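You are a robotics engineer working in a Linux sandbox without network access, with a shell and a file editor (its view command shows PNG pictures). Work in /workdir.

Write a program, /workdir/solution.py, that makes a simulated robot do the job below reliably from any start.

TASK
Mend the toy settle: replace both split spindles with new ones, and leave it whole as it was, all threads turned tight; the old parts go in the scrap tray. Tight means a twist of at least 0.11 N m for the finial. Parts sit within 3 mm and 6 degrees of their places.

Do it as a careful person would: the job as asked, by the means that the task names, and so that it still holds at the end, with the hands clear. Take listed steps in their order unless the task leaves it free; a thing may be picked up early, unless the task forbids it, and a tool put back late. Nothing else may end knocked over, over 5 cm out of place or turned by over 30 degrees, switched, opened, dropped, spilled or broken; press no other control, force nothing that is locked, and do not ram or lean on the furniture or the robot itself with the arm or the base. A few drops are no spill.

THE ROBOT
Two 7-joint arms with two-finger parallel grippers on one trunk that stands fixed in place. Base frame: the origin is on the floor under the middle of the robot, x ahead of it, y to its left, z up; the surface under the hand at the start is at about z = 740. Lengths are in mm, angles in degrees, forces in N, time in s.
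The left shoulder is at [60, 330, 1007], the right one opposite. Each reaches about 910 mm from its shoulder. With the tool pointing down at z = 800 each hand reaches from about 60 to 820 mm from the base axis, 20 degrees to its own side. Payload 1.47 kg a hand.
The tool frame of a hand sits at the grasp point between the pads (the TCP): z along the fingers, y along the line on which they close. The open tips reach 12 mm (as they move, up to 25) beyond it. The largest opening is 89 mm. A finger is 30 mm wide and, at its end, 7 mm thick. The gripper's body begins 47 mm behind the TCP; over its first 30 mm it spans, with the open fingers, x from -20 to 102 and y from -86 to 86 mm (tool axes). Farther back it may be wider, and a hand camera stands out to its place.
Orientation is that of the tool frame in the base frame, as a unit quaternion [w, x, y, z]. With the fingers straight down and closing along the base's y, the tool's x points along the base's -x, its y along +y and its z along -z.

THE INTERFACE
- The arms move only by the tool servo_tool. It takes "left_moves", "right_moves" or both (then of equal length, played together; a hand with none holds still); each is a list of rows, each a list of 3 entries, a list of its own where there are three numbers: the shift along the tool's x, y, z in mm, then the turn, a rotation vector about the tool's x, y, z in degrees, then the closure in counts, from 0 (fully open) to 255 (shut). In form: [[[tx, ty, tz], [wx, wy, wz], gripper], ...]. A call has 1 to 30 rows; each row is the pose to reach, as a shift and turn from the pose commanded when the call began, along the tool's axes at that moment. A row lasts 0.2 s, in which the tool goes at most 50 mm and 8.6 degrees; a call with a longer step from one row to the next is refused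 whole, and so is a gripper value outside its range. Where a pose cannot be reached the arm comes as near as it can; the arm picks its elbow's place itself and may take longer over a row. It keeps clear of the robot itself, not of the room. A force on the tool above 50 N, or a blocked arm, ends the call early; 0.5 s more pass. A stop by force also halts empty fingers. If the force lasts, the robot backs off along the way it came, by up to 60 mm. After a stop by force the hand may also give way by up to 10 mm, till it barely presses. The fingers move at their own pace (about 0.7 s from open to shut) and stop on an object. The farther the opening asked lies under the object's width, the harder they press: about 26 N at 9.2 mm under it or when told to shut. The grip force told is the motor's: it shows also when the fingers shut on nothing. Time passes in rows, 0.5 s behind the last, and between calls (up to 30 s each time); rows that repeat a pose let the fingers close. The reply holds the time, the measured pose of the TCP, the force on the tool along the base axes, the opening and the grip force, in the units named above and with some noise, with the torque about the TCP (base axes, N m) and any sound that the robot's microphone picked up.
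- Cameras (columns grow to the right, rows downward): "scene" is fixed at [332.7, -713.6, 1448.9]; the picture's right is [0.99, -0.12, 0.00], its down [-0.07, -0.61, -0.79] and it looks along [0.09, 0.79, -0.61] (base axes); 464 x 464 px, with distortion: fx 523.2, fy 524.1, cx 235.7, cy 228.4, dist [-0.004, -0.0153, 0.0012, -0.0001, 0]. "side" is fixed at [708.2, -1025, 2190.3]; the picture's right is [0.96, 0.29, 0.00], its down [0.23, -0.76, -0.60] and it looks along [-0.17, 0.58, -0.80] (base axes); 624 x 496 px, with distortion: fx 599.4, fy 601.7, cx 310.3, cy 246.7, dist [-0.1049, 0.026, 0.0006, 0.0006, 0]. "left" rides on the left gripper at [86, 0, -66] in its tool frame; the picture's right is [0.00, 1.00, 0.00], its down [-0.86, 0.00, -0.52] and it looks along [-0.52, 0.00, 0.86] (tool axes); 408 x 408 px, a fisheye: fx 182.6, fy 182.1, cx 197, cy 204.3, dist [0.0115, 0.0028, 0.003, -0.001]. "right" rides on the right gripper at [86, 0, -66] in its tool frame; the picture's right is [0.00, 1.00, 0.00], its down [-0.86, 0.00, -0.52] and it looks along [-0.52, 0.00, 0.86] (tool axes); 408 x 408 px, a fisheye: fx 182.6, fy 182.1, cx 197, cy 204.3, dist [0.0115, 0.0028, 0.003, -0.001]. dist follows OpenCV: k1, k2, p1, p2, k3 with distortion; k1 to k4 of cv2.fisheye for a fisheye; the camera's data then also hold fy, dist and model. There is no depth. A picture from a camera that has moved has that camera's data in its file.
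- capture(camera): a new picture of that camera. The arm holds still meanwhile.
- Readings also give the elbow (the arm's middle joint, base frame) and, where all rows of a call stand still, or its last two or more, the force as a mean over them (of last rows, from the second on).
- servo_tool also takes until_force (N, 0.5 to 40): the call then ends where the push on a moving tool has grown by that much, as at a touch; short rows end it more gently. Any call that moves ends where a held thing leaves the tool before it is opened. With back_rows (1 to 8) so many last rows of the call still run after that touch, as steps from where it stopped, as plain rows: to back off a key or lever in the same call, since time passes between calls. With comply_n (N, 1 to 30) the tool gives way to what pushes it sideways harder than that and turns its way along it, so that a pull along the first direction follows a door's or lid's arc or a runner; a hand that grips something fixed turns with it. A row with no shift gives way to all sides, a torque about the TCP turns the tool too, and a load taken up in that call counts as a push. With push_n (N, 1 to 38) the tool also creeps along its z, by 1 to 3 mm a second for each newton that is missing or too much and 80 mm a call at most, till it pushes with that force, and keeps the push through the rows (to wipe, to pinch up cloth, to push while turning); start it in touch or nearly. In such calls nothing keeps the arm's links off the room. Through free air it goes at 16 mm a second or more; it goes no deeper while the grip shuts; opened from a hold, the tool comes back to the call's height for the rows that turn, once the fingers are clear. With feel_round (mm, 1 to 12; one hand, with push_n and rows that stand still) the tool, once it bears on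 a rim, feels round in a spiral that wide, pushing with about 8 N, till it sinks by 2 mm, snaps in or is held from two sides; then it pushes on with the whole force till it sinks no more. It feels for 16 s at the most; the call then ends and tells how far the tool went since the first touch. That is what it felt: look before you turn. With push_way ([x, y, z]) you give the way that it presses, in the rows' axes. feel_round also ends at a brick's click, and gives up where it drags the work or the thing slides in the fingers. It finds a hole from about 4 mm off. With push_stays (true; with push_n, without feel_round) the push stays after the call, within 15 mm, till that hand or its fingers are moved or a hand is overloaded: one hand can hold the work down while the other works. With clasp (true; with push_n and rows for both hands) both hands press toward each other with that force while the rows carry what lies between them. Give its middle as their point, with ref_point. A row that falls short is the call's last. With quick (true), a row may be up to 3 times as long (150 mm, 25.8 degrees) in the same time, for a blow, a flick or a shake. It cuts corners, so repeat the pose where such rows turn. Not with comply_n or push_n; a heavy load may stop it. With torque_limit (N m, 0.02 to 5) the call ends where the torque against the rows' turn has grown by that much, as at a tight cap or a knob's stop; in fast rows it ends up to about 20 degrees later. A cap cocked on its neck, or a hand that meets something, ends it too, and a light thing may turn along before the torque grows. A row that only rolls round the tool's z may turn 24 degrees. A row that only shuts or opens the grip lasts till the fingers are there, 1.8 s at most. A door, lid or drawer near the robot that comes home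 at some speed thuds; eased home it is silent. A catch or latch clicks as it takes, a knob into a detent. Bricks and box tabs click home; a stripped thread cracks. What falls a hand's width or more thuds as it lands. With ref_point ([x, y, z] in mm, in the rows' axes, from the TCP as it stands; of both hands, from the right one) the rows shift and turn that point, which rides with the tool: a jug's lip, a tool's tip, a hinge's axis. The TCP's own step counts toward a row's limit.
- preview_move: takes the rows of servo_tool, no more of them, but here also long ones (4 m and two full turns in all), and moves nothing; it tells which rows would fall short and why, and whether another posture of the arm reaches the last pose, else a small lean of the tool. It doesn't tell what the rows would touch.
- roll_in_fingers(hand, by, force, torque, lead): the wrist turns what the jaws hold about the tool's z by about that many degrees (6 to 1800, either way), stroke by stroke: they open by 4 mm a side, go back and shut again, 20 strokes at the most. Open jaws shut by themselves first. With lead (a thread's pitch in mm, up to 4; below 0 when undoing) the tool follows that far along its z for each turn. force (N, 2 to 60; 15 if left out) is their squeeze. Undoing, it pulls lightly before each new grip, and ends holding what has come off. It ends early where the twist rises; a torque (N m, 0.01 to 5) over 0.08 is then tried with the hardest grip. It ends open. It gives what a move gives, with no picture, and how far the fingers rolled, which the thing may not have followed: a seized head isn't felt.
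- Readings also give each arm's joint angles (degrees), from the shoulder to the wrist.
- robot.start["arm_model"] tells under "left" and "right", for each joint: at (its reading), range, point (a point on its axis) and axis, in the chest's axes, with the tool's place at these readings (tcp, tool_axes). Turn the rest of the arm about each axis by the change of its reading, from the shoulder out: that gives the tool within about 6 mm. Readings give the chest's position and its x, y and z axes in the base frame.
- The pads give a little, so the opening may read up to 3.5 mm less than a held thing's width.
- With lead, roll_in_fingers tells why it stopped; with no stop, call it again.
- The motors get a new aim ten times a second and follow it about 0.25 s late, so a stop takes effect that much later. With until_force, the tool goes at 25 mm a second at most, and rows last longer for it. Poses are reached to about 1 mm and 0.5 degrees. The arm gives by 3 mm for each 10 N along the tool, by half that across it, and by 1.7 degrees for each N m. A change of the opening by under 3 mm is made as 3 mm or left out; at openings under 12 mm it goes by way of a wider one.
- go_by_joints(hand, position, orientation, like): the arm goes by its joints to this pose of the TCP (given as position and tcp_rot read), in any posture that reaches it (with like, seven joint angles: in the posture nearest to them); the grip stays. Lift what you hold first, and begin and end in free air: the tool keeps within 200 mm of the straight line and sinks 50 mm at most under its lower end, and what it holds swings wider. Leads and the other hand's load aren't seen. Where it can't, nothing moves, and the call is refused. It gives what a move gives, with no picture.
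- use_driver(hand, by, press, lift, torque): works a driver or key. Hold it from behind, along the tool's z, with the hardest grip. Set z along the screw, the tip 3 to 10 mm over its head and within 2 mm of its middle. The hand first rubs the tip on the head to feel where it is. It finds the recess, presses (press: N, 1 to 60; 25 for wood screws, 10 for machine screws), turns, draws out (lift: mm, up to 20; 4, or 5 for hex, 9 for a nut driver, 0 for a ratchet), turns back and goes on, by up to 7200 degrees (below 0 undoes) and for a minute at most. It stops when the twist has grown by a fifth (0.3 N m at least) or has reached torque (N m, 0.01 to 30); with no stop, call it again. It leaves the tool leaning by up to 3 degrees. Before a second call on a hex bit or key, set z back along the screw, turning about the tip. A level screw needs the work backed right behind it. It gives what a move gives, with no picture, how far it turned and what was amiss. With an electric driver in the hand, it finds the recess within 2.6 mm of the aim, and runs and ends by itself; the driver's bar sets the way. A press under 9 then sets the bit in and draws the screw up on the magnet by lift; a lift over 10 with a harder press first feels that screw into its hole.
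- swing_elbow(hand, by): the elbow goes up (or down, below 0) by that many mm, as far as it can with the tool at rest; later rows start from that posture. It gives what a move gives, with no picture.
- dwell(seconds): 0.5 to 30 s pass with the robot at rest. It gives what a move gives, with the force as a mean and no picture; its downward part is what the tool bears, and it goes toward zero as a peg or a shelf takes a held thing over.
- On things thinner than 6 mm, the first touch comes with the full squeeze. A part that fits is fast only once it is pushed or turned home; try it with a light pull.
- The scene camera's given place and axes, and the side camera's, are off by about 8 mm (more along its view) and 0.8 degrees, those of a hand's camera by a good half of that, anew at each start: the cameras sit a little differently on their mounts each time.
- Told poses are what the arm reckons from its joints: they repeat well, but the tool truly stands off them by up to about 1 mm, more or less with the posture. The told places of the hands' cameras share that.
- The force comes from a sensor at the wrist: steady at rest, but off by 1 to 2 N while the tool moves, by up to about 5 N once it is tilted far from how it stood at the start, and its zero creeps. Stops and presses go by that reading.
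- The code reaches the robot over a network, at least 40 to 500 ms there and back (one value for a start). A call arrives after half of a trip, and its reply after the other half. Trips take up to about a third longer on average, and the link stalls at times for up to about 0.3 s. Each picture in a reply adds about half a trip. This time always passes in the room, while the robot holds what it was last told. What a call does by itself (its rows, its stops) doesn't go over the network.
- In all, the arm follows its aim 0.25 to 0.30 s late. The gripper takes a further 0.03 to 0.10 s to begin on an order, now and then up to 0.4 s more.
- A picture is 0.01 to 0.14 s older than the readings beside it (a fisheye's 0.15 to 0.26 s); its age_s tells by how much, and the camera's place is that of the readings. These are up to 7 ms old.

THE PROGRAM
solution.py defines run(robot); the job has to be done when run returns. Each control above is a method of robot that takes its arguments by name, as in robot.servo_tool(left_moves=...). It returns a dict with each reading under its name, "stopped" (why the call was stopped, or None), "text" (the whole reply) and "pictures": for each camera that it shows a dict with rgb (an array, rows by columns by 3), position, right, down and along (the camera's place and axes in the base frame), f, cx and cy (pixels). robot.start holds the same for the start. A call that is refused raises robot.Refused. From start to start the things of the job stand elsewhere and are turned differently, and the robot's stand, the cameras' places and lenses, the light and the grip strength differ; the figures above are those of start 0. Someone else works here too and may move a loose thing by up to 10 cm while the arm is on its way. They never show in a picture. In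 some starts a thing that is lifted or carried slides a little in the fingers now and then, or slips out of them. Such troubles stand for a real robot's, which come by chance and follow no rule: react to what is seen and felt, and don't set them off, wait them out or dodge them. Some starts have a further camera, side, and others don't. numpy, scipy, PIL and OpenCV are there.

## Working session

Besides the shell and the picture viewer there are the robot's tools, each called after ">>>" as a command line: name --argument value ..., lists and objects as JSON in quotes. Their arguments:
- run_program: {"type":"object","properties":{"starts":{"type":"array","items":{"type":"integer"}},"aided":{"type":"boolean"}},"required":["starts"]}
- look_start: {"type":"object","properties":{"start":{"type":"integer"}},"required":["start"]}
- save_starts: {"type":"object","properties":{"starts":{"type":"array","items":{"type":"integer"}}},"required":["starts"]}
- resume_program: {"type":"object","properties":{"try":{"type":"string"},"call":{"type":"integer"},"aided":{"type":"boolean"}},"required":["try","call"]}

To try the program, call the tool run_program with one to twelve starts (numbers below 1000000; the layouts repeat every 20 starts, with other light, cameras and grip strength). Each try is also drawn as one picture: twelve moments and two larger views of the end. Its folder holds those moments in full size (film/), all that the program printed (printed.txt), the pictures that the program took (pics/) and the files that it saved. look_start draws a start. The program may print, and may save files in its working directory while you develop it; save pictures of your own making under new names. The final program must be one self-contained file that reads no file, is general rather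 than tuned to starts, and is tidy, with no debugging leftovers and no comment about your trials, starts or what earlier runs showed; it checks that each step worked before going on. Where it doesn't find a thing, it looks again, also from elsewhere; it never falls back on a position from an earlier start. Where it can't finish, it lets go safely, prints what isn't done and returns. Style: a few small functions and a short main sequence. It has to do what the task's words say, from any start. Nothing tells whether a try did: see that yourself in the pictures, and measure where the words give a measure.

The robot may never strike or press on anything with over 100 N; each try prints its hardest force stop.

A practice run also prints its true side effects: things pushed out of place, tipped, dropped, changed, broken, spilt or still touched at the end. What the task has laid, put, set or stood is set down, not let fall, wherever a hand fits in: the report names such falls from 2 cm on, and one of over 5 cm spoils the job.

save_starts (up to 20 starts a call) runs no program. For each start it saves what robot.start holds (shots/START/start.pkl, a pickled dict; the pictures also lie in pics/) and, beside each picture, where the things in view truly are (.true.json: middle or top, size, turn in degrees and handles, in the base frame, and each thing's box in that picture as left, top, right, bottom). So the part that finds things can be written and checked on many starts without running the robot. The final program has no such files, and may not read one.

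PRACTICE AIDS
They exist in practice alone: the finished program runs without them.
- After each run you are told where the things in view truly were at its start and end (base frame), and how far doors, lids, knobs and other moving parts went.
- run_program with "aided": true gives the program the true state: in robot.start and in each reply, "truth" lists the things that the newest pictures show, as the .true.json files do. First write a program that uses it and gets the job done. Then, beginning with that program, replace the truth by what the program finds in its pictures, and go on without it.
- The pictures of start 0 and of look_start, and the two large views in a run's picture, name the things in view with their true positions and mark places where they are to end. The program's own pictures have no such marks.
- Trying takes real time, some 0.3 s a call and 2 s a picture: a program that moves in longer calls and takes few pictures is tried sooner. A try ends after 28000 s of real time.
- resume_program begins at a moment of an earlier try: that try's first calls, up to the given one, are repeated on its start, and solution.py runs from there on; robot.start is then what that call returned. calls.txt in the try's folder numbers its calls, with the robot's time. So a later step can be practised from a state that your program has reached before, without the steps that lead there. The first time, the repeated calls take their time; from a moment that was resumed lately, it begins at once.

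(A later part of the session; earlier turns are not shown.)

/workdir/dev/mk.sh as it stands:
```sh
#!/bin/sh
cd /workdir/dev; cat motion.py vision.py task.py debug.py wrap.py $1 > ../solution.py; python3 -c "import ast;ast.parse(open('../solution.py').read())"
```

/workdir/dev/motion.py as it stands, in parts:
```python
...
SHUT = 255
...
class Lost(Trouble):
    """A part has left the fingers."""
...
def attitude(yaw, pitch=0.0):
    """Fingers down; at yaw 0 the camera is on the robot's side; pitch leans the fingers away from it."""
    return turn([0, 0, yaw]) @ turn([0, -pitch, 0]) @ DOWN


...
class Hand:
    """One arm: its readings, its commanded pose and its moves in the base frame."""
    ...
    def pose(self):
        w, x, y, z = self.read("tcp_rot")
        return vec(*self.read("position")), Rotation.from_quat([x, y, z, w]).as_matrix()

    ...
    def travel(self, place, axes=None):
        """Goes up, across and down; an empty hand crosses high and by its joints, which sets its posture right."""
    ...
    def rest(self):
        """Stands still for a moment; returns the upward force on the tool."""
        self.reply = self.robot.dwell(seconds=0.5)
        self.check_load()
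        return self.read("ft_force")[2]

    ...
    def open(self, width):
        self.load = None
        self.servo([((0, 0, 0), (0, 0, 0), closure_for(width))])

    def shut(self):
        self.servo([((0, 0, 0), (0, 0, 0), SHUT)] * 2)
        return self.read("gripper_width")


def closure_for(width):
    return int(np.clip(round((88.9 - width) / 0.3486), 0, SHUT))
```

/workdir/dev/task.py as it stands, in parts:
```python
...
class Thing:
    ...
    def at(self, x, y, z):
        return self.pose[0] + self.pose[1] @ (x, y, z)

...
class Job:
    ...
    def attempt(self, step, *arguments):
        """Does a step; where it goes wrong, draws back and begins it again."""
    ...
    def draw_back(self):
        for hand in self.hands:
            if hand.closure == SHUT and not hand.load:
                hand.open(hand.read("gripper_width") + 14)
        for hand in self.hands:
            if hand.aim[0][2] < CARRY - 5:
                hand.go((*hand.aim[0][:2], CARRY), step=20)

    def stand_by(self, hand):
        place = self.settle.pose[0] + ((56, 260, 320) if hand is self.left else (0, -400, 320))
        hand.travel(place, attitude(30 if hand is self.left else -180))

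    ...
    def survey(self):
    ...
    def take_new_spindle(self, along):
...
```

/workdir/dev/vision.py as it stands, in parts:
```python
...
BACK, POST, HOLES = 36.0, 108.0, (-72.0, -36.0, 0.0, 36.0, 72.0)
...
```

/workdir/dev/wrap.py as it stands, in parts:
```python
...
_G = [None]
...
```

View /workdir/v/a.png

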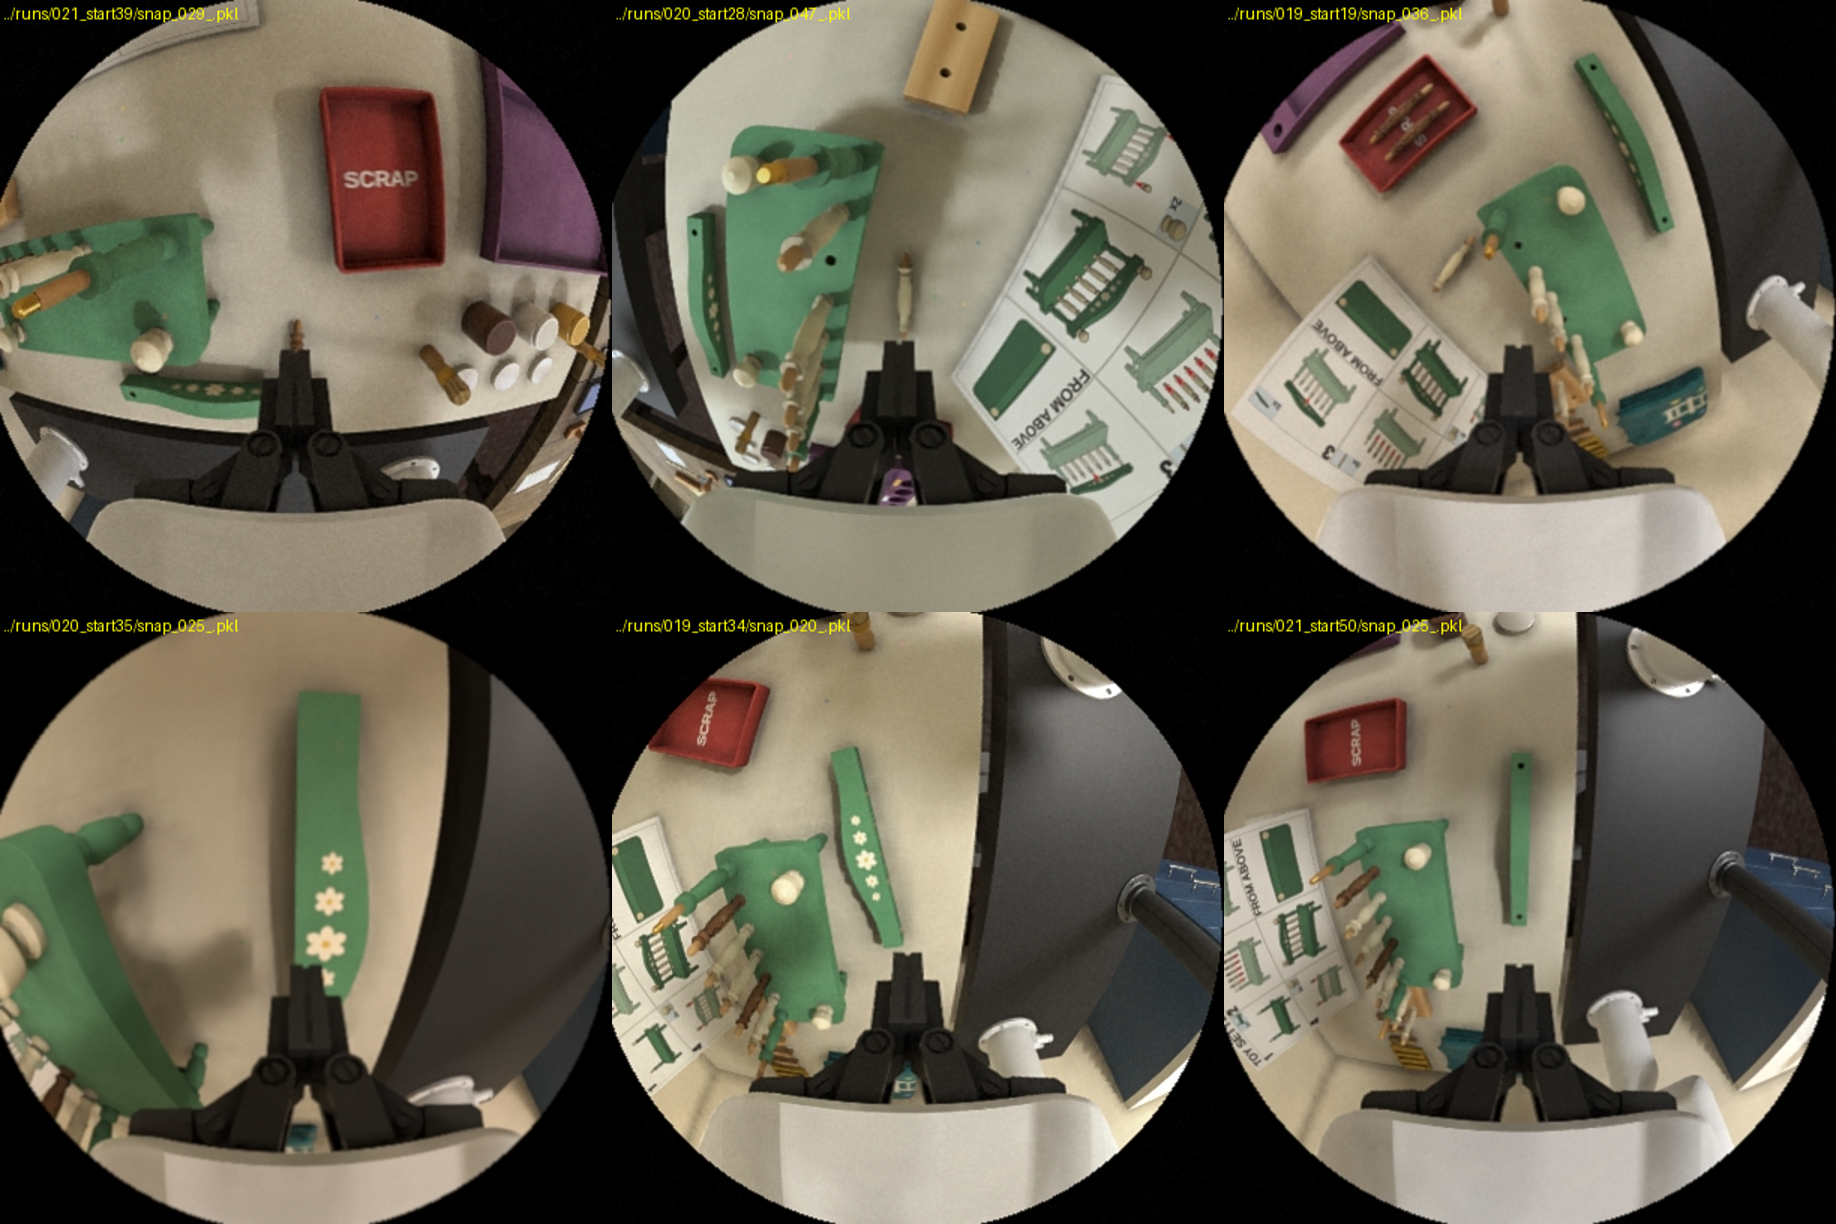

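```bash
cd /workdir/dev; cp motion.py motion_v3.py; cp vision.py vision_v3.py; cp task.py task_v3.py
cat > inject.py <<'E'

# dev only: lets go of a carried part at a chosen length of its way
_servo=Hand.servo
PLAN={'way':None,'gone':0.0}
def _servo2(self,rows,**options):
    if not self.load or PLAN['way'] is None or options: return _servo(self,rows,**options)
    lengths=[PLAN['gone']+np.linalg.norm(r[0]) for r in rows]
    k=[i for i,l in enumerate(lengths) if l>PLAN['way']]
    if not k:
        PLAN['gone']=lengths[-1]; return _servo(self,rows,**options)
    k=k[0]; wide=closure_for(self.load+7); PLAN['way']=None
    rows=[(r[0],r[1],SHUT if i<k else wide) for i,r in enumerate(rows[:k+2])]
    rows.append(rows[-1]); self.load=None
    _servo(self,rows); _G[0].log.write('### DROP at %s\n'%np.round(self.pose()[0]))
    self.shut()
    raise Lost(f"a part slipped out of the {self.side} hand (injected)")
Hand.servo=_servo2
def arm(way): PLAN.update(way=way,gone=0.0)
E
cat > x2.py <<'E'
def _run(robot):
    rng=np.random.default_rng(int(abs(robot.start['left_position'][0]*977+robot.start['right_position'][1]*131)))
    job=Job(robot); L,R=job.hands; settle=job.settle
    def drop(way,step,*a):
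        arm(way)
        try: step(*a); print('no drop',step.__name__,way)
        except (Trouble,robot.Refused) as why: print(step.__name__,a,int(way),why)
        arm(None); L.load=R.load=None
        try: job.draw_back()
        except Trouble as why: print(why)
    job.survey()
    job.stand_by(L)
    for yaw in (-180,-90):
        R.travel((380,-280,1000),attitude(yaw))
        for w in (22,45):
            R.open(w); R.rest(); robot.tag=f'hand{yaw}_{w}'; robot.capture(camera='scene')
    job.stand_by(R)
    job.attempt(job.loosen_finials)
    first=rng.integers(2)
    for i,y in enumerate((-POST,POST)):
        if i==first: drop(rng.uniform(10,150),job.take_off_finial,y)
        else: job.attempt(job.take_off_finial,y)
    drop(rng.uniform(10,330),job.take_off_rail)
    job.stand_by(L)
    for y in (-72,36): drop(rng.uniform(20,400),job.scrap_spindle,y,0)
    job.stand_by(R)
    for y,along in ((36,25),(-72,-25)):
        try:
            job.take_new_spindle(along)
        except Trouble as why: print(why); continue
        drop(rng.uniform(0,260 if y>0 else 370),job.fit_spindle,y,along)
    def shot(h,tag,spot,yaw,pitch=0):
        try:
            h.travel(settle.at(*spot),attitude(settle.yaw()+yaw,pitch)); h.rest()
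            robot.tag=tag; robot.extra={'mount':h.mount,'camera':h.camera}; robot.capture(camera=h.side)
        except Trouble as why: print(tag,why)
    L.open(60); R.open(60)
    for spot,yaw,pitch in (((-60,0,270),90,0),((20,130,260),180,0),((60,60,260),270,0),((90,-40,260),270,0),((40,0,260),180,0),((-130,100,260),270,0)):
        shot(L,'search',spot,yaw,pitch)
    job.stand_by(L)
    for spot,yaw,pitch in (((-130,0,260),90,0),((0,-150,260),90,0),((0,-150,260),180,0),((90,-60,260),90,0),((-160,0,130),180,-20),((0,-230,130),270,-20)):
        shot(R,'search',spot,yaw,pitch)
    print('settle',np.round(settle.pose[0],1),round(settle.yaw(),1))
E
cat inject.py x2.py > x.py; sh mk.sh x.py
```

```text
(no output)
```

>>> run_program --starts '[0,1,2,3,4,5,6,7,8,11,13,17]' --aided true

```text
start 0: the program ran to its end; ended at 553 s after 343 calls; force stops 0; side effects: ws split4 was dropped, not set down; ws split1 was dropped, not set down; split spindle was let fall 16 cm into its place; split spindle was let fall 16 cm into its place; picture: runs/022_start0/film.png
truly, at the start (base frame, mm): toy settle seat middle [410.0, 40.0, 841.0], turned -90.0 degrees; cream spindle middle [446.0, 112.0, 867.0], turned -90.0 degrees; cream spindle middle [490.0, 295.0, 805.0], turned -90.0 degrees; cream spindle middle [446.0, 40.0, 867.0], turned -90.0 degrees; cream spindle middle [446.0, 4.0, 867.0], turned -90.0 degrees; cream spindle middle [490.0, 245.0, 805.0], turned -90.0 degrees; crest rail middle [446.0, 40.0, 928.0], turned -90.0 degrees; finial middle [446.0, 148.0, 950.0], turned -90.0 degrees; finial middle [446.0, -68.0, 950.0], turned -90.0 degrees; split spindle middle [446.0, 76.0, 867.0], turned -90.0 degrees; split spindle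 middle [446.0, -32.0, 867.0], turned -90.0 degrees; scrap top [517.0, -221.0, 745.0], turned -75.0 degrees; stubby wax brush middle [315.0, -300.0, 783.0], turned -90.0 degrees; spindle block middle [490.0, 270.0, 753.0], turned -90.0 degrees; scrap tray middle [517.0, -221.0, 755.0], turned -75.0 degrees
truly, at the end (base frame, mm): toy settle seat middle [411.0, 41.0, 841.0], turned -90.0 degrees; cream spindle middle [446.0, 113.0, 867.0], turned -90.0 degrees; cream spindle middle [507.0, 61.0, 748.0], turned 7.0 degrees; cream spindle middle [447.0, 41.0, 867.0], turned -90.0 degrees; cream spindle middle [447.0, 5.0, 867.0], turned -90.0 degrees; cream spindle middle [493.0, -74.0, 748.0], turned -5.0 degrees; crest rail middle [227.0, 32.0, 760.0], turned -89.0 degrees; finial middle [423.0, 134.0, 844.0], turned 95.0 degrees; finial middle [387.0, -50.0, 844.0], turned 119.0 degrees; split spindle middle [355.0, -182.0, 748.0], turned -33.0 degrees; split spindle middle [366.0, -133.0, 748.0], turned -51.0 degrees; scrap top [517.0, -221.0, 745.0], turned -75.0 degrees; scrap tray middle [517.0, -221.0, 755.0], turned -75.0 degrees; stubby wax brush middle [315.0, -300.0, 783.0], turned -90.0 degrees; brown wax pot middle [355.0, -360.0, 766.0], turned -90.0 degrees; wax pot lid middle [270.0, -360.0, 746.0], turned -90.0 degrees
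   (trouble t=206.3 call 130: a part slipped out of the left hand (injected) in set_down.travel.go)
take_off_finial (-108.0,) 71 a part slipped out of the left hand (injected)
   (trouble t=324.4 call 187: a part slipped out of the left hand (injected) in drop.take_off_rail.go)
take_off_rail () 125 a part slipped out of the left hand (injected)
   (trouble t=356.3 call 208: a part slipped out of the right hand (injected) in drop.scrap_spindle.go)
scrap_spindle (-72, 0) 97 a part slipped out of the right hand (injected)
   (trouble t=388.6 call 228: a part slipped out of the right hand (injected) in hover.travel.go)
scrap_spindle (36, 0) 373 a part slipped out of the right hand (injected)
   (trouble t=428.5 call 256: a part slipped out of the left hand (injected) in drop.fit_spindle.go)
fit_spindle (36, 25) 176 a part slipped out of the left hand (injected)
   (trouble t=461.2 call 278: a part slipped out of the left hand (injected) in drop.fit_spindle.go)
fit_spindle (-72, -25) 219 a part slipped out of the left hand (injected)
settle [410.1  42.7 740. ] -0.1
t 552.5 calls 343 real 641

start 1: the program ran to its end; ended at 550 s after 353 calls; force stops 0; side effects: ws split4 was dropped, not set down; ws split1 was dropped, not set down; split spindle was let fall 15 cm into its place; split spindle was let fall 16 cm into its place; picture: runs/022_start1/film.png
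truly, at the start (base frame, mm): toy settle seat middle [410.0, 40.0, 841.0], turned -90.0 degrees; cream spindle middle [446.0, 112.0, 867.0], turned -90.0 degrees; cream spindle middle [511.0, 286.0, 805.0], turned -84.0 degrees; cream spindle middle [446.0, 40.0, 867.0], turned -90.0 degrees; cream spindle middle [446.0, 4.0, 867.0], turned -90.0 degrees; cream spindle middle [516.0, 236.0, 805.0], turned -84.0 degrees; crest rail middle [446.0, 40.0, 928.0], turned -90.0 degrees; finial middle [446.0, 148.0, 950.0], turned -90.0 degrees; finial middle [446.0, -68.0, 950.0], turned -90.0 degrees; split spindle middle [446.0, 76.0, 867.0], turned -90.0 degrees; split spindle middle [446.0, -32.0, 867.0], turned -90.0 degrees; scrap top [517.0, -249.0, 745.0], turned -101.0 degrees; stubby wax brush middle [315.0, -300.0, 783.0], turned -90.0 degrees
truly, at the end (base frame, mm): toy settle seat middle [410.0, 40.0, 841.0], turned -90.0 degrees; cream spindle middle [446.0, 112.0, 867.0], turned -90.0 degrees; cream spindle middle [446.0, 76.0, 867.0], turned -75.0 degrees; cream spindle middle [446.0, 41.0, 867.0], turned -90.0 degrees; cream spindle middle [446.0, 5.0, 867.0], turned -90.0 degrees; cream spindle middle [480.0, -71.0, 748.0], turned -14.0 degrees; crest rail middle [306.0, 0.0, 760.0], turned -93.0 degrees; finial middle [270.0, 146.0, 756.0], turned 62.0 degrees; finial middle [377.0, -51.0, 844.0], turned 129.0 degrees; split spindle middle [400.0, -137.0, 748.0], turned -92.0 degrees; split spindle middle [513.0, -213.0, 753.0], turned 79.0 degrees; scrap top [517.0, -249.0, 745.0], turned -101.0 degrees; stubby wax brush middle [315.0, -300.0, 783.0], turned -90.0 degrees; scrap tray middle [517.0, -249.0, 755.0], turned -101.0 degrees;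 brown wax pot middle [355.0, -360.0, 766.0], turned -90.0 degrees; wax pot lid middle [270.0, -360.0, 746.0], turned -90.0 degrees
   (trouble t=278.4 call 166: a part slipped out of the left hand (injected) in hover.travel.go)
take_off_finial (108.0,) 34 a part slipped out of the left hand (injected)
   (trouble t=302.1 call 181: a part slipped out of the left hand (injected) in drop.take_off_rail.go)
take_off_rail () 211 a part slipped out of the left hand (injected)
   (trouble t=338.2 call 203: a part slipped out of the right hand (injected) in hover.travel.go)
scrap_spindle (-72, 0) 308 a part slipped out of the right hand (injected)
   (trouble t=365.3 call 221: a part slipped out of the right hand (injected) in drop.scrap_spindle.go)
scrap_spindle (36, 0) 266 a part slipped out of the right hand (injected)
no drop fit_spindle 248.0625320641008
   (trouble t=466.1 call 288: a part slipped out of the left hand (injected) in drop.fit_spindle.go)
fit_spindle (-72, -25) 234 a part slipped out of the left hand (injected)
settle [409.2  41.4 740. ] -0.2
t 550.2 calls 353 real 652

start 2: the program ran to its end; ended at 536 s after 348 calls; force stops 0; side effects: ws split4 was dropped, not set down; ws split1 was dropped, not set down; split spindle was let fall 17 cm into its place; split spindle was let fall 16 cm into its place; picture: runs/022_start2/film.png
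truly, at the start (base frame, mm): toy settle seat middle [410.0, 40.0, 841.0], turned -90.0 degrees; cream spindle middle [446.0, 112.0, 867.0], turned -90.0 degrees; cream spindle middle [511.0, 289.0, 805.0], turned -88.0 degrees; cream spindle middle [446.0, 40.0, 867.0], turned -90.0 degrees; cream spindle middle [446.0, 4.0, 867.0], turned -90.0 degrees; cream spindle middle [513.0, 239.0, 805.0], turned -88.0 degrees; crest rail middle [446.0, 40.0, 928.0], turned -90.0 degrees; finial middle [446.0, 148.0, 950.0], turned -90.0 degrees; finial middle [446.0, -68.0, 950.0], turned -90.0 degrees; split spindle middle [446.0, 76.0, 867.0], turned -90.0 degrees; split spindle middle [446.0, -32.0, 867.0], turned -90.0 degrees; scrap top [540.0, -211.0, 745.0], turned -98.0 degrees; stubby wax brush middle [315.0, -300.0, 783.0], turned -90.0 degrees; scrap tray middle [540.0, -211.0, 755.0], turned -98.0 degrees
truly, at the end (base frame, mm): toy settle seat middle [410.0, 39.0, 841.0], turned -90.0 degrees; cream spindle middle [446.0, 111.0, 867.0], turned -90.0 degrees; cream spindle middle [446.0, 39.0, 867.0], turned -83.0 degrees; cream spindle middle [446.0, 3.0, 867.0], turned -90.0 degrees; cream spindle middle [446.0, -33.0, 867.0], turned -75.0 degrees; crest rail middle [262.0, -10.0, 760.0], turned -99.0 degrees; finial middle [378.0, 130.0, 844.0], turned 101.0 degrees; finial middle [321.0, -98.0, 755.0], turned 47.0 degrees; split spindle middle [567.0, -14.0, 748.0], turned -121.0 degrees; split spindle middle [401.0, -132.0, 748.0], turned -93.0 degrees; scrap top [540.0, -211.0, 745.0], turned -98.0 degrees; stubby wax brush middle [315.0, -300.0, 783.0], turned -90.0 degrees; scrap tray middle [540.0, -211.0, 755.0], turned -98.0 degrees; brown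 wax pot middle [355.0, -360.0, 766.0], turned -90.0 degrees; wax pot lid middle [270.0, -360.0, 746.0], turned -90.0 degrees; white wax pot middle [355.0, -440.0, 766.0], turned -90.0 degrees
   (trouble t=188.8 call 123: a part slipped out of the left hand (injected) in hover.travel.go)
take_off_finial (-108.0,) 24 a part slipped out of the left hand (injected)
   (trouble t=298.9 call 180: a part slipped out of the left hand (injected) in drop.take_off_rail.go)
take_off_rail () 252 a part slipped out of the left hand (injected)
   (trouble t=331.8 call 200: a part slipped out of the right hand (injected) in drop.scrap_spindle.go)
scrap_spindle (-72, 0) 161 a part slipped out of the right hand (injected)
   (trouble t=358.4 call 218: a part slipped out of the right hand (injected) in drop.scrap_spindle.go)
scrap_spindle (36, 0) 104 a part slipped out of the right hand (injected)
   (trouble t=395.2 call 246: a part slipped out of the left hand in go.servo.check_load)
fit_spindle (36, 25) 239 a part slipped out of the left hand
no drop fit_spindle 354.44604576311974
settle [409.6  39.3 740. ] -0.1
t 535.5 calls 348 real 618

start 3: the program ran to its end; ended at 538 s after 338 calls; force stops 0; side effects: ws finial1 is still touched; ws split4 was dropped, not set down; ws split1 was dropped, not set down; split spindle was let fall 15 cm into its place; split spindle was let fall 15 cm into its place; picture: runs/022_start3/film.png
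truly, at the start (base frame, mm): toy settle seat middle [410.0, 40.0, 841.0], turned -90.0 degrees; cream spindle middle [446.0, 112.0, 867.0], turned -90.0 degrees; cream spindle middle [523.0, 281.0, 805.0], turned -84.0 degrees; cream spindle middle [446.0, 40.0, 867.0], turned -90.0 degrees; cream spindle middle [446.0, 4.0, 867.0], turned -90.0 degrees; cream spindle middle [528.0, 232.0, 805.0], turned -84.0 degrees; crest rail middle [446.0, 40.0, 928.0], turned -90.0 degrees; finial middle [446.0, 148.0, 950.0], turned -90.0 degrees; finial middle [446.0, -68.0, 950.0], turned -90.0 degrees; split spindle middle [446.0, 76.0, 867.0], turned -90.0 degrees; split spindle middle [446.0, -32.0, 867.0], turned -90.0 degrees; scrap top [575.0, -246.0, 745.0], turned -70.0 degrees; stubby wax brush middle [315.0, -300.0, 783.0], turned -90.0 degrees; spindle block middle [525.0, 256.0, 753.0], turned -84.0 degrees
truly, at the end (base frame, mm): toy settle seat middle [411.0, 42.0, 841.0], turned -90.0 degrees; cream spindle middle [446.0, 114.0, 867.0], turned -90.0 degrees; cream spindle middle [593.0, 135.0, 748.0], turned 21.0 degrees; cream spindle middle [447.0, 42.0, 867.0], turned -89.0 degrees; cream spindle middle [447.0, 6.0, 867.0], turned -89.0 degrees; cream spindle middle [493.0, -12.0, 748.0], turned -3.0 degrees; crest rail middle [396.0, 47.0, 848.0], turned -75.0 degrees; finial middle [344.0, 162.0, 753.0], turned -98.0 degrees; finial middle [68.0, -105.0, 752.0], turned 108.0 degrees; split spindle middle [250.0, -38.0, 748.0], turned 31.0 degrees; split spindle middle [399.0, -148.0, 748.0], turned -92.0 degrees; scrap top [575.0, -246.0, 745.0], turned -70.0 degrees; stubby wax brush middle [315.0, -300.0, 783.0], turned -90.0 degrees; brown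 wax pot middle [355.0, -360.0, 766.0], turned -90.0 degrees; scrap tray middle [575.0, -246.0, 755.0], turned -70.0 degrees; wax pot lid middle [270.0, -360.0, 746.0], turned -90.0 degrees
   (trouble t=294.4 call 170: a part slipped out of the left hand (injected) in set_down.travel.go)
take_off_finial (108.0,) 124 a part slipped out of the left hand (injected)
   (trouble t=317.6 call 184: a part slipped out of the left hand (injected) in drop.take_off_rail.go)
take_off_rail () 25 a part slipped out of the left hand (injected)
   (trouble t=349.2 call 204: a part slipped out of the right hand (injected) in drop.scrap_spindle.go)
scrap_spindle (-72, 0) 174 a part slipped out of the right hand (injected)
   (trouble t=378.4 call 222: a part slipped out of the right hand (injected) in drop.scrap_spindle.go)
scrap_spindle (36, 0) 211 a part slipped out of the right hand (injected)
   (trouble t=418.7 call 251: a part slipped out of the left hand (injected) in drop.fit_spindle.go)
fit_spindle (36, 25) 100 a part slipped out of the left hand (injected)
   (trouble t=448.2 call 273: a part slipped out of the left hand (injected) in drop.fit_spindle.go)
fit_spindle (-72, -25) 184 a part slipped out of the left hand (injected)
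settle [410.2  43.2 740. ] 0.5
t 537.9 calls 338 real 677

start 4: the program ran to its end; ended at 519 s after 344 calls; force stops 0; side effects: ws split4 was dropped, not set down; ws split1 was dropped, not set down; split spindle was let fall 15 cm into its place; split spindle was let fall 15 cm into its place; picture: runs/022_start4/film.png
truly, at the start (base frame, mm): toy settle seat middle [460.0, 40.0, 841.0], turned -90.0 degrees; cream spindle middle [496.0, 112.0, 867.0], turned -90.0 degrees; cream spindle middle [560.0, 299.0, 805.0], turned -81.0 degrees; cream spindle middle [496.0, 40.0, 867.0], turned -90.0 degrees; cream spindle middle [496.0, 4.0, 867.0], turned -90.0 degrees; cream spindle middle [568.0, 250.0, 805.0], turned -81.0 degrees; crest rail middle [496.0, 40.0, 928.0], turned -90.0 degrees; finial middle [496.0, 148.0, 950.0], turned -90.0 degrees; finial middle [496.0, -68.0, 950.0], turned -90.0 degrees; split spindle middle [496.0, 76.0, 867.0], turned -90.0 degrees; split spindle middle [496.0, -32.0, 867.0], turned -90.0 degrees; scrap top [614.0, -244.0, 745.0], turned -97.0 degrees; stubby wax brush middle [365.0, -300.0, 783.0], turned -90.0 degrees; brown wax pot middle [405.0, -360.0, 766.0], turned -90.0 degrees; wax pot lid middle [320.0, -360.0, 746.0], turned -90.0 degrees
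truly, at the end (base frame, mm): toy settle seat middle [459.0, 41.0, 841.0], turned -90.0 degrees; cream spindle middle [495.0, 113.0, 867.0], turned -90.0 degrees; cream spindle middle [497.0, 192.0, 748.0], turned 25.0 degrees; cream spindle middle [495.0, 41.0, 867.0], turned -90.0 degrees; cream spindle middle [495.0, 5.0, 867.0], turned -90.0 degrees; cream spindle middle [556.0, 65.0, 748.0], turned 7.0 degrees; crest rail middle [354.0, 3.0, 760.0], turned -91.0 degrees; finial middle [427.0, 133.0, 844.0], turned 109.0 degrees; finial middle [427.0, -50.0, 844.0], turned 108.0 degrees; split spindle middle [496.0, -196.0, 760.0], turned 86.0 degrees; split spindle middle [458.0, -151.0, 748.0], turned -90.0 degrees; scrap top [614.0, -244.0, 745.0], turned -97.0 degrees; stubby wax brush middle [365.0, -300.0, 783.0], turned -90.0 degrees; scrap tray middle [614.0, -244.0, 755.0], turned -97.0 degrees; brown wax pot middle [405.0, -360.0, 766.0], turned -90.0 degrees; wax pot lid middle [320.0, -360.0, 746.0], turned -90.0 degrees
   (trouble t=194.5 call 131: a part slipped out of the left hand (injected) in set_down.travel.go)
take_off_finial (-108.0,) 132 a part slipped out of the left hand (injected)
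   (trouble t=307.3 call 189: a part slipped out of the left hand (injected) in drop.take_off_rail.go)
take_off_rail () 216 a part slipped out of the left hand (injected)
   (trouble t=341.4 call 210: a part slipped out of the right hand (injected) in drop.scrap_spindle.go)
scrap_spindle (-72, 0) 181 a part slipped out of the right hand (injected)
   (trouble t=373.3 call 230: a part slipped out of the right hand (injected) in hover.travel.go)
scrap_spindle (36, 0) 387 a part slipped out of the right hand (injected)
   (trouble t=408.5 call 257: a part slipped out of the left hand (injected) in hover.travel.go)
fit_spindle (36, 25) 25 a part slipped out of the left hand (injected)
   (trouble t=435.8 call 279: a part slipped out of the left hand (injected) in drop.fit_spindle.go)
fit_spindle (-72, -25) 119 a part slipped out of the left hand (injected)
settle [458.2  41.9 740. ] 0.3
t 518.7 calls 344 real 602

start 5: the program ran to its end; ended at 518 s after 341 calls; force stops 0; side effects: ws split4 was dropped, not set down; ws split1 was dropped, not set down; split spindle was let fall 16 cm into its place; split spindle was let fall 14 cm into its place; picture: runs/022_start5/film.png
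truly, at the start (base frame, mm): toy settle seat middle [410.0, 40.0, 841.0], turned -90.0 degrees; cream spindle middle [446.0, 112.0, 867.0], turned -90.0 degrees; cream spindle middle [528.0, 280.0, 805.0], turned -93.0 degrees; cream spindle middle [446.0, 40.0, 867.0], turned -90.0 degrees; cream spindle middle [446.0, 4.0, 867.0], turned -90.0 degrees; cream spindle middle [525.0, 230.0, 805.0], turned -93.0 degrees; crest rail middle [446.0, 40.0, 928.0], turned -90.0 degrees; finial middle [446.0, 148.0, 950.0], turned -90.0 degrees; finial middle [446.0, -68.0, 950.0], turned -90.0 degrees; split spindle middle [446.0, 76.0, 867.0], turned -90.0 degrees; split spindle middle [446.0, -32.0, 867.0], turned -90.0 degrees; scrap top [491.0, -232.0, 745.0], turned -88.0 degrees; spindle block middle [527.0, 255.0, 753.0], turned -93.0 degrees; stubby wax brush middle [315.0, -300.0, 783.0], turned -90.0 degrees
truly, at the end (base frame, mm): toy settle seat middle [410.0, 39.0, 841.0], turned -90.0 degrees; cream spindle middle [446.0, 111.0, 867.0], turned -90.0 degrees; cream spindle middle [331.0, -9.0, 748.0], turned -163.0 degrees; cream spindle middle [446.0, 39.0, 867.0], turned -90.0 degrees; cream spindle middle [446.0, 3.0, 867.0], turned -90.0 degrees; cream spindle middle [475.0, -1.0, 748.0], turned -172.0 degrees; crest rail middle [295.0, -4.0, 760.0], turned -91.0 degrees; finial middle [378.0, 131.0, 844.0], turned 103.0 degrees; finial middle [378.0, -54.0, 844.0], turned 131.0 degrees; split spindle middle [526.0, 95.0, 748.0], turned -92.0 degrees; split spindle middle [599.0, -23.0, 748.0], turned 82.0 degrees; scrap top [491.0, -232.0, 745.0], turned -88.0 degrees; scrap tray middle [491.0, -232.0, 755.0], turned -88.0 degrees; stubby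 wax brush middle [315.0, -300.0, 783.0], turned -90.0 degrees; brown wax pot middle [355.0, -360.0, 766.0], turned -90.0 degrees; wax pot lid middle [270.0, -360.0, 746.0], turned -90.0 degrees
   (trouble t=282.5 call 170: a part slipped out of the left hand (injected) in set_down.travel.go)
take_off_finial (108.0,) 132 a part slipped out of the left hand (injected)
   (trouble t=306.3 call 185: a part slipped out of the left hand (injected) in drop.take_off_rail.go)
take_off_rail () 230 a part slipped out of the left hand (injected)
   (trouble t=336.9 call 205: a part slipped out of the right hand (injected) in drop.scrap_spindle.go)
scrap_spindle (-72, 0) 72 a part slipped out of the right hand (injected)
   (trouble t=359.6 call 222: a part slipped out of the right hand (injected) in drop.scrap_spindle.go)
scrap_spindle (36, 0) 34 a part slipped out of the right hand (injected)
   (trouble t=400.4 call 252: a part slipped out of the left hand (injected) in drop.fit_spindle.go)
fit_spindle (36, 25) 147 a part slipped out of the left hand (injected)
   (trouble t=433.1 call 276: the settle has moved in drop.fit_spindle.confirm)
fit_spindle (-72, -25) 349 the settle has moved
settle [409.2  45.1 740. ] -0.0
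t 518.4 calls 341 real 612

start 6: the program ran to its end; ended at 528 s after 342 calls; force stops 0; side effects: ws split4 was dropped, not set down; ws split1 was dropped, not set down; split spindle was let fall 15 cm into its place; split spindle was let fall 13 cm into its place; picture: runs/022_start6/film.png
truly, at the start (base frame, mm): toy settle seat middle [410.0, 90.0, 841.0], turned -90.0 degrees; cream spindle middle [446.0, 162.0, 867.0], turned -90.0 degrees; cream spindle middle [497.0, 344.0, 805.0], turned -88.0 degrees; cream spindle middle [446.0, 90.0, 867.0], turned -90.0 degrees; cream spindle middle [446.0, 54.0, 867.0], turned -90.0 degrees; cream spindle middle [498.0, 294.0, 805.0], turned -88.0 degrees; crest rail middle [446.0, 90.0, 928.0], turned -90.0 degrees; finial middle [446.0, 198.0, 950.0], turned -90.0 degrees; finial middle [446.0, -18.0, 950.0], turned -90.0 degrees; split spindle middle [446.0, 126.0, 867.0], turned -90.0 degrees; split spindle middle [446.0, 18.0, 867.0], turned -90.0 degrees; scrap top [532.0, -157.0, 745.0], turned -77.0 degrees
truly, at the end (base frame, mm): toy settle seat middle [412.0, 93.0, 841.0], turned -89.0 degrees; cream spindle middle [446.0, 166.0, 867.0], turned -89.0 degrees; cream spindle middle [497.0, 136.0, 748.0], turned -1.0 degrees; cream spindle middle [447.0, 94.0, 867.0], turned -89.0 degrees; cream spindle middle [448.0, 58.0, 867.0], turned -89.0 degrees; cream spindle middle [493.0, 4.0, 748.0], turned -5.0 degrees; crest rail middle [271.0, 74.0, 752.0], turned -121.0 degrees; finial middle [382.0, 184.0, 844.0], turned 104.0 degrees; finial middle [428.0, 6.0, 844.0], turned 125.0 degrees; split spindle middle [398.0, -98.0, 748.0], turned -89.0 degrees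; split spindle middle [512.0, -158.0, 753.0], turned -78.0 degrees; scrap top [532.0, -157.0, 745.0], turned -77.0 degrees; scrap tray middle [532.0, -157.0, 755.0], turned -77.0 degrees; stubby wax brush middle [315.0, -250.0, 783.0], turned -90.0 degrees; brown wax pot middle [355.0, -310.0, 766.0], turned -90.0 degrees; wax pot lid middle [270.0, -310.0, 746.0], turned -90.0 degrees
   (trouble t=191.7 call 124: a part slipped out of the left hand (injected) in hover.travel.go)
take_off_finial (-108.0,) 60 a part slipped out of the left hand (injected)
   (trouble t=303.1 call 181: a part slipped out of the left hand (injected) in drop.take_off_rail.go)
take_off_rail () 122 a part slipped out of the left hand (injected)
   (trouble t=344.0 call 207: a part slipped out of the right hand (injected) in drop.scrap_spindle.go)
scrap_spindle (-72, 0) 371 a part slipped out of the right hand (injected)
   (trouble t=375.1 call 226: a part slipped out of the right hand (injected) in hover.travel.go)
scrap_spindle (36, 0) 291 a part slipped out of the right hand (injected)
   (trouble t=413.3 call 255: a part slipped out of the left hand (injected) in drop.fit_spindle.go)
fit_spindle (36, 25) 117 a part slipped out of the left hand (injected)
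   (trouble t=442.6 call 277: a part slipped out of the left hand (injected) in drop.fit_spindle.go)
fit_spindle (-72, -25) 225 a part slipped out of the left hand (injected)
settle [409.2  95.3 740. ] 1.1
t 528.0 calls 342 real 582

start 7: the program ran to its end; ended at 533 s after 337 calls; force stops 0; side effects: ws split4 was dropped, not set down; ws split1 was dropped, not set down; split spindle was let fall 8 cm into its place; split spindle was let fall 14 cm into its place; picture: runs/022_start7/film.png
truly, at the start (base frame, mm): toy settle seat middle [460.0, 40.0, 841.0], turned -90.0 degrees; cream spindle middle [496.0, 112.0, 867.0], turned -90.0 degrees; cream spindle middle [540.0, 295.0, 805.0], turned -90.0 degrees; cream spindle middle [496.0, 40.0, 867.0], turned -90.0 degrees; cream spindle middle [496.0, 4.0, 867.0], turned -90.0 degrees; cream spindle middle [540.0, 245.0, 805.0], turned -90.0 degrees; crest rail middle [496.0, 40.0, 928.0], turned -90.0 degrees; finial middle [496.0, 148.0, 950.0], turned -90.0 degrees; finial middle [496.0, -68.0, 950.0], turned -90.0 degrees; split spindle middle [496.0, 76.0, 867.0], turned -90.0 degrees; split spindle middle [496.0, -32.0, 867.0], turned -90.0 degrees; scrap top [558.0, -253.0, 745.0], turned -97.0 degrees
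truly, at the end (base frame, mm): toy settle seat middle [460.0, 40.0, 841.0], turned -90.0 degrees; cream spindle middle [496.0, 111.0, 867.0], turned -90.0 degrees; cream spindle middle [546.0, 61.0, 748.0], turned -1.0 degrees; cream spindle middle [496.0, 40.0, 867.0], turned -90.0 degrees; cream spindle middle [496.0, 4.0, 867.0], turned -78.0 degrees; cream spindle middle [420.0, 110.0, 748.0], turned 149.0 degrees; crest rail middle [320.0, -28.0, 760.0], turned -89.0 degrees; finial middle [428.0, 132.0, 844.0], turned 107.0 degrees; finial middle [456.0, -57.0, 844.0], turned 124.0 degrees; split spindle middle [502.0, -18.0, 835.0], turned 80.0 degrees; split spindle middle [563.0, -32.0, 748.0], turned -88.0 degrees; scrap top [558.0, -253.0, 745.0], turned -97.0 degrees; scrap tray middle [558.0, -253.0, 755.0], turned -97.0 degrees; stubby wax brush middle [365.0, -300.0, 783.0], turned -90.0 degrees; brown wax pot middle [405.0, -360.0, 766.0], turned -90.0 degrees; wax pot lid middle [320.0, -360.0, 746.0], turned -90.0 degrees
   (trouble t=196.6 call 123: a part slipped out of the left hand (injected) in hover.travel.go)
take_off_finial (-108.0,) 38 a part slipped out of the left hand (injected)
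   (trouble t=315.2 call 182: a part slipped out of the left hand (injected) in drop.take_off_rail.go)
take_off_rail () 272 a part slipped out of the left hand (injected)
   (trouble t=347.7 call 203: a part slipped out of the right hand (injected) in drop.scrap_spindle.go)
scrap_spindle (-72, 0) 37 a part slipped out of the right hand (injected)
   (trouble t=374.9 call 221: a part slipped out of the right hand (injected) in drop.scrap_spindle.go)
scrap_spindle (36, 0) 181 a part slipped out of the right hand (injected)
   (trouble t=414.9 call 250: a part slipped out of the left hand (injected) in drop.fit_spindle.go)
fit_spindle (36, 25) 150 a part slipped out of the left hand (injected)
   (trouble t=444.9 call 272: a part slipped out of the left hand (injected) in drop.fit_spindle.go)
fit_spindle (-72, -25) 195 a part slipped out of the left hand (injected)
settle [460.4  39.9 740. ] 0.3
t 533.2 calls 337 real 599

start 8: the program ran to its end; ended at 554 s after 353 calls; force stops 0; side effects: ws finial0 on the floor; ws split4 was dropped, not set down; ws split1 was dropped, not set down; split spindle was let fall 15 cm into its place; split spindle was let fall 14 cm into its place; picture: runs/022_start8/film.png
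truly, at the start (base frame, mm): toy settle seat middle [510.0, 40.0, 841.0], turned -90.0 degrees; cream spindle middle [546.0, 112.0, 867.0], turned -90.0 degrees; cream spindle middle [590.0, 295.0, 805.0], turned -90.0 degrees; cream spindle middle [546.0, 40.0, 867.0], turned -90.0 degrees; cream spindle middle [546.0, 4.0, 867.0], turned -90.0 degrees; cream spindle middle [590.0, 245.0, 805.0], turned -90.0 degrees; crest rail middle [546.0, 40.0, 928.0], turned -90.0 degrees; finial middle [546.0, 148.0, 950.0], turned -90.0 degrees; finial middle [546.0, -68.0, 950.0], turned -90.0 degrees; split spindle middle [546.0, 76.0, 867.0], turned -90.0 degrees; split spindle middle [546.0, -32.0, 867.0], turned -90.0 degrees; scrap top [674.0, -229.0, 745.0], turned -103.0 degrees; stubby wax brush middle [415.0, -300.0, 783.0], turned -90.0 degrees
truly, at the end (base frame, mm): toy settle seat middle [510.0, 39.0, 841.0], turned -90.0 degrees; cream spindle middle [546.0, 111.0, 867.0], turned -90.0 degrees; cream spindle middle [592.0, 14.0, 748.0], turned -5.0 degrees; cream spindle middle [546.0, 39.0, 867.0], turned -90.0 degrees; cream spindle middle [547.0, 3.0, 867.0], turned -90.0 degrees; cream spindle middle [547.0, -33.0, 867.0], turned -75.0 degrees; crest rail middle [201.0, -29.0, 58.0], turned 96.0 degrees; finial middle [850.0, 488.0, 13.0], turned 46.0 degrees; finial middle [478.0, -52.0, 844.0], turned 124.0 degrees; split spindle middle [504.0, -140.0, 748.0], turned -92.0 degrees; split spindle middle [613.0, -247.0, 768.0], turned -55.0 degrees; scrap top [674.0, -229.0, 745.0], turned -103.0 degrees; stubby wax brush middle [415.0, -300.0, 783.0], turned -90.0 degrees; scrap tray middle [674.0, -229.0, 755.0], turned -103.0 degrees; brown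 wax pot middle [455.0, -360.0, 766.0], turned -90.0 degrees; wax pot lid middle [370.0, -360.0, 746.0], turned -90.0 degrees
   (trouble t=281.2 call 167: a part slipped out of the left hand (injected) in hover.travel.go)
take_off_finial (108.0,) 20 a part slipped out of the left hand (injected)
   (trouble t=305.2 call 182: a part slipped out of the left hand (injected) in drop.take_off_rail.go)
take_off_rail () 146 a part slipped out of the left hand (injected)
   (trouble t=341.7 call 205: a part slipped out of the right hand (injected) in hover.travel.go)
scrap_spindle (-72, 0) 349 a part slipped out of the right hand (injected)
   (trouble t=370.5 call 223: a part slipped out of the right hand (injected) in drop.scrap_spindle.go)
scrap_spindle (36, 0) 264 a part slipped out of the right hand (injected)
   (trouble t=409.8 call 251: a part slipped out of the left hand (injected) in drop.fit_spindle.go)
fit_spindle (36, 25) 212 a part slipped out of the left hand (injected)
no drop fit_spindle 332.8208676987432
settle [509.9  39.1 740. ] 0.4
t 554.1 calls 353 real 733

start 11: the program ran to its end; ended at 628 s after 328 calls; force stops 0; side effects: ws split4 was dropped, not set down; picture: runs/022_start11/film.png
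truly, at the start (base frame, mm): toy settle seat middle [410.0, 140.0, 841.0], turned -90.0 degrees; cream spindle middle [446.0, 212.0, 867.0], turned -90.0 degrees; cream spindle middle [502.0, 401.0, 805.0], turned -96.0 degrees; cream spindle middle [446.0, 140.0, 867.0], turned -90.0 degrees; cream spindle middle [446.0, 104.0, 867.0], turned -90.0 degrees; cream spindle middle [497.0, 351.0, 805.0], turned -96.0 degrees; crest rail middle [446.0, 140.0, 928.0], turned -90.0 degrees; finial middle [446.0, 248.0, 950.0], turned -90.0 degrees; finial middle [446.0, 32.0, 950.0], turned -90.0 degrees; split spindle middle [446.0, 176.0, 867.0], turned -90.0 degrees; split spindle middle [446.0, 68.0, 867.0], turned -90.0 degrees; scrap top [565.0, -113.0, 745.0], turned -89.0 degrees
truly, at the end (base frame, mm): toy settle seat middle [411.0, 139.0, 841.0], turned -90.0 degrees; cream spindle middle [447.0, 211.0, 867.0], turned -90.0 degrees; cream spindle middle [530.0, 246.0, 748.0], turned -150.0 degrees; cream spindle middle [449.0, 140.0, 868.0], turned -105.0 degrees; cream spindle middle [448.0, 104.0, 867.0], turned -75.0 degrees; cream spindle middle [495.0, 161.0, 748.0], turned -2.0 degrees; crest rail middle [417.0, 129.0, 850.0], turned -94.0 degrees; finial middle [400.0, 240.0, 844.0], turned 120.0 degrees; finial middle [371.0, 48.0, 844.0], turned 122.0 degrees; split spindle middle [447.0, 175.0, 867.0], turned -90.0 degrees; split spindle middle [409.0, 212.0, 748.0], turned -62.0 degrees; scrap top [565.0, -113.0, 745.0], turned -89.0 degrees; stubby wax brush middle [315.0, -200.0, 783.0], turned -90.0 degrees; scrap tray middle [565.0, -113.0, 755.0], turned -89.0 degrees; brown wax pot middle [355.0, -260.0, 766.0], turned -90.0 degrees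; wax pot lid middle [270.0, -260.0, 746.0], turned -90.0 degrees
   (trouble t=345.8 call 166: a part slipped out of the left hand (injected) in hover.travel.go)
take_off_finial (108.0,) 42 a part slipped out of the left hand (injected)
   (trouble t=373.1 call 181: a part slipped out of the left hand (injected) in drop.take_off_rail.go)
take_off_rail () 58 a part slipped out of the left hand (injected)
   (trouble t=410.6 call 201: a part slipped out of the right hand (injected) in drop.scrap_spindle.go)
scrap_spindle (-72, 0) 56 a part slipped out of the right hand (injected)
   (trouble t=432.2 call 214: the right hand was stopped: stopped in row 12 (right hand): the force on the tool changed by as much as was asked; the commanded pose now lies on the row's line, as far along as the tool got in drop.scrap_spindle.ease)
scrap_spindle (36, 0) 156 the right hand was stopped: stopped in row 12 (right hand): the force on the tool changed by as much as was asked; the commanded pose now lies on the row's line, as far along as the tool got
   (trouble t=481.2 call 241: a part slipped out of the left hand (injected) in drop.fit_spindle.go)
fit_spindle (36, 25) 109 a part slipped out of the left hand (injected)
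   (trouble t=518.0 call 263: a part slipped out of the left hand (injected) in drop.fit_spindle.go)
fit_spindle (-72, -25) 110 a part slipped out of the left hand (injected)
settle [410.4 147.8 740. ] -0.3
t 627.6 calls 328 real 663

start 13: the program ran to its end; ended at 548 s after 353 calls; force stops 0; side effects: ws split1 was dropped, not set down; ws split4 was dropped, not set down; split spindle was let fall 9 cm into its place; split spindle was let fall 16 cm into its place; picture: runs/022_start13/film.png
truly, at the start (base frame, mm): toy settle seat middle [410.0, 140.0, 841.0], turned -90.0 degrees; cream spindle middle [446.0, 212.0, 867.0], turned -90.0 degrees; cream spindle middle [530.0, 383.0, 805.0], turned -85.0 degrees; cream spindle middle [446.0, 140.0, 867.0], turned -90.0 degrees; cream spindle middle [446.0, 104.0, 867.0], turned -90.0 degrees; cream spindle middle [535.0, 334.0, 805.0], turned -85.0 degrees; crest rail middle [446.0, 140.0, 928.0], turned -90.0 degrees; finial middle [446.0, 248.0, 950.0], turned -90.0 degrees; finial middle [446.0, 32.0, 950.0], turned -90.0 degrees; split spindle middle [446.0, 176.0, 867.0], turned -90.0 degrees; split spindle middle [446.0, 68.0, 867.0], turned -90.0 degrees; scrap top [563.0, -140.0, 745.0], turned -101.0 degrees; stubby wax brush middle [315.0, -200.0, 783.0], turned -90.0 degrees; brown wax pot middle [355.0, -260.0, 766.0], turned -90.0 degrees; scrap tray middle [563.0, -140.0, 755.0], turned -101.0 degrees; wax pot lid middle [270.0, -260.0, 746.0], turned -90.0 degrees
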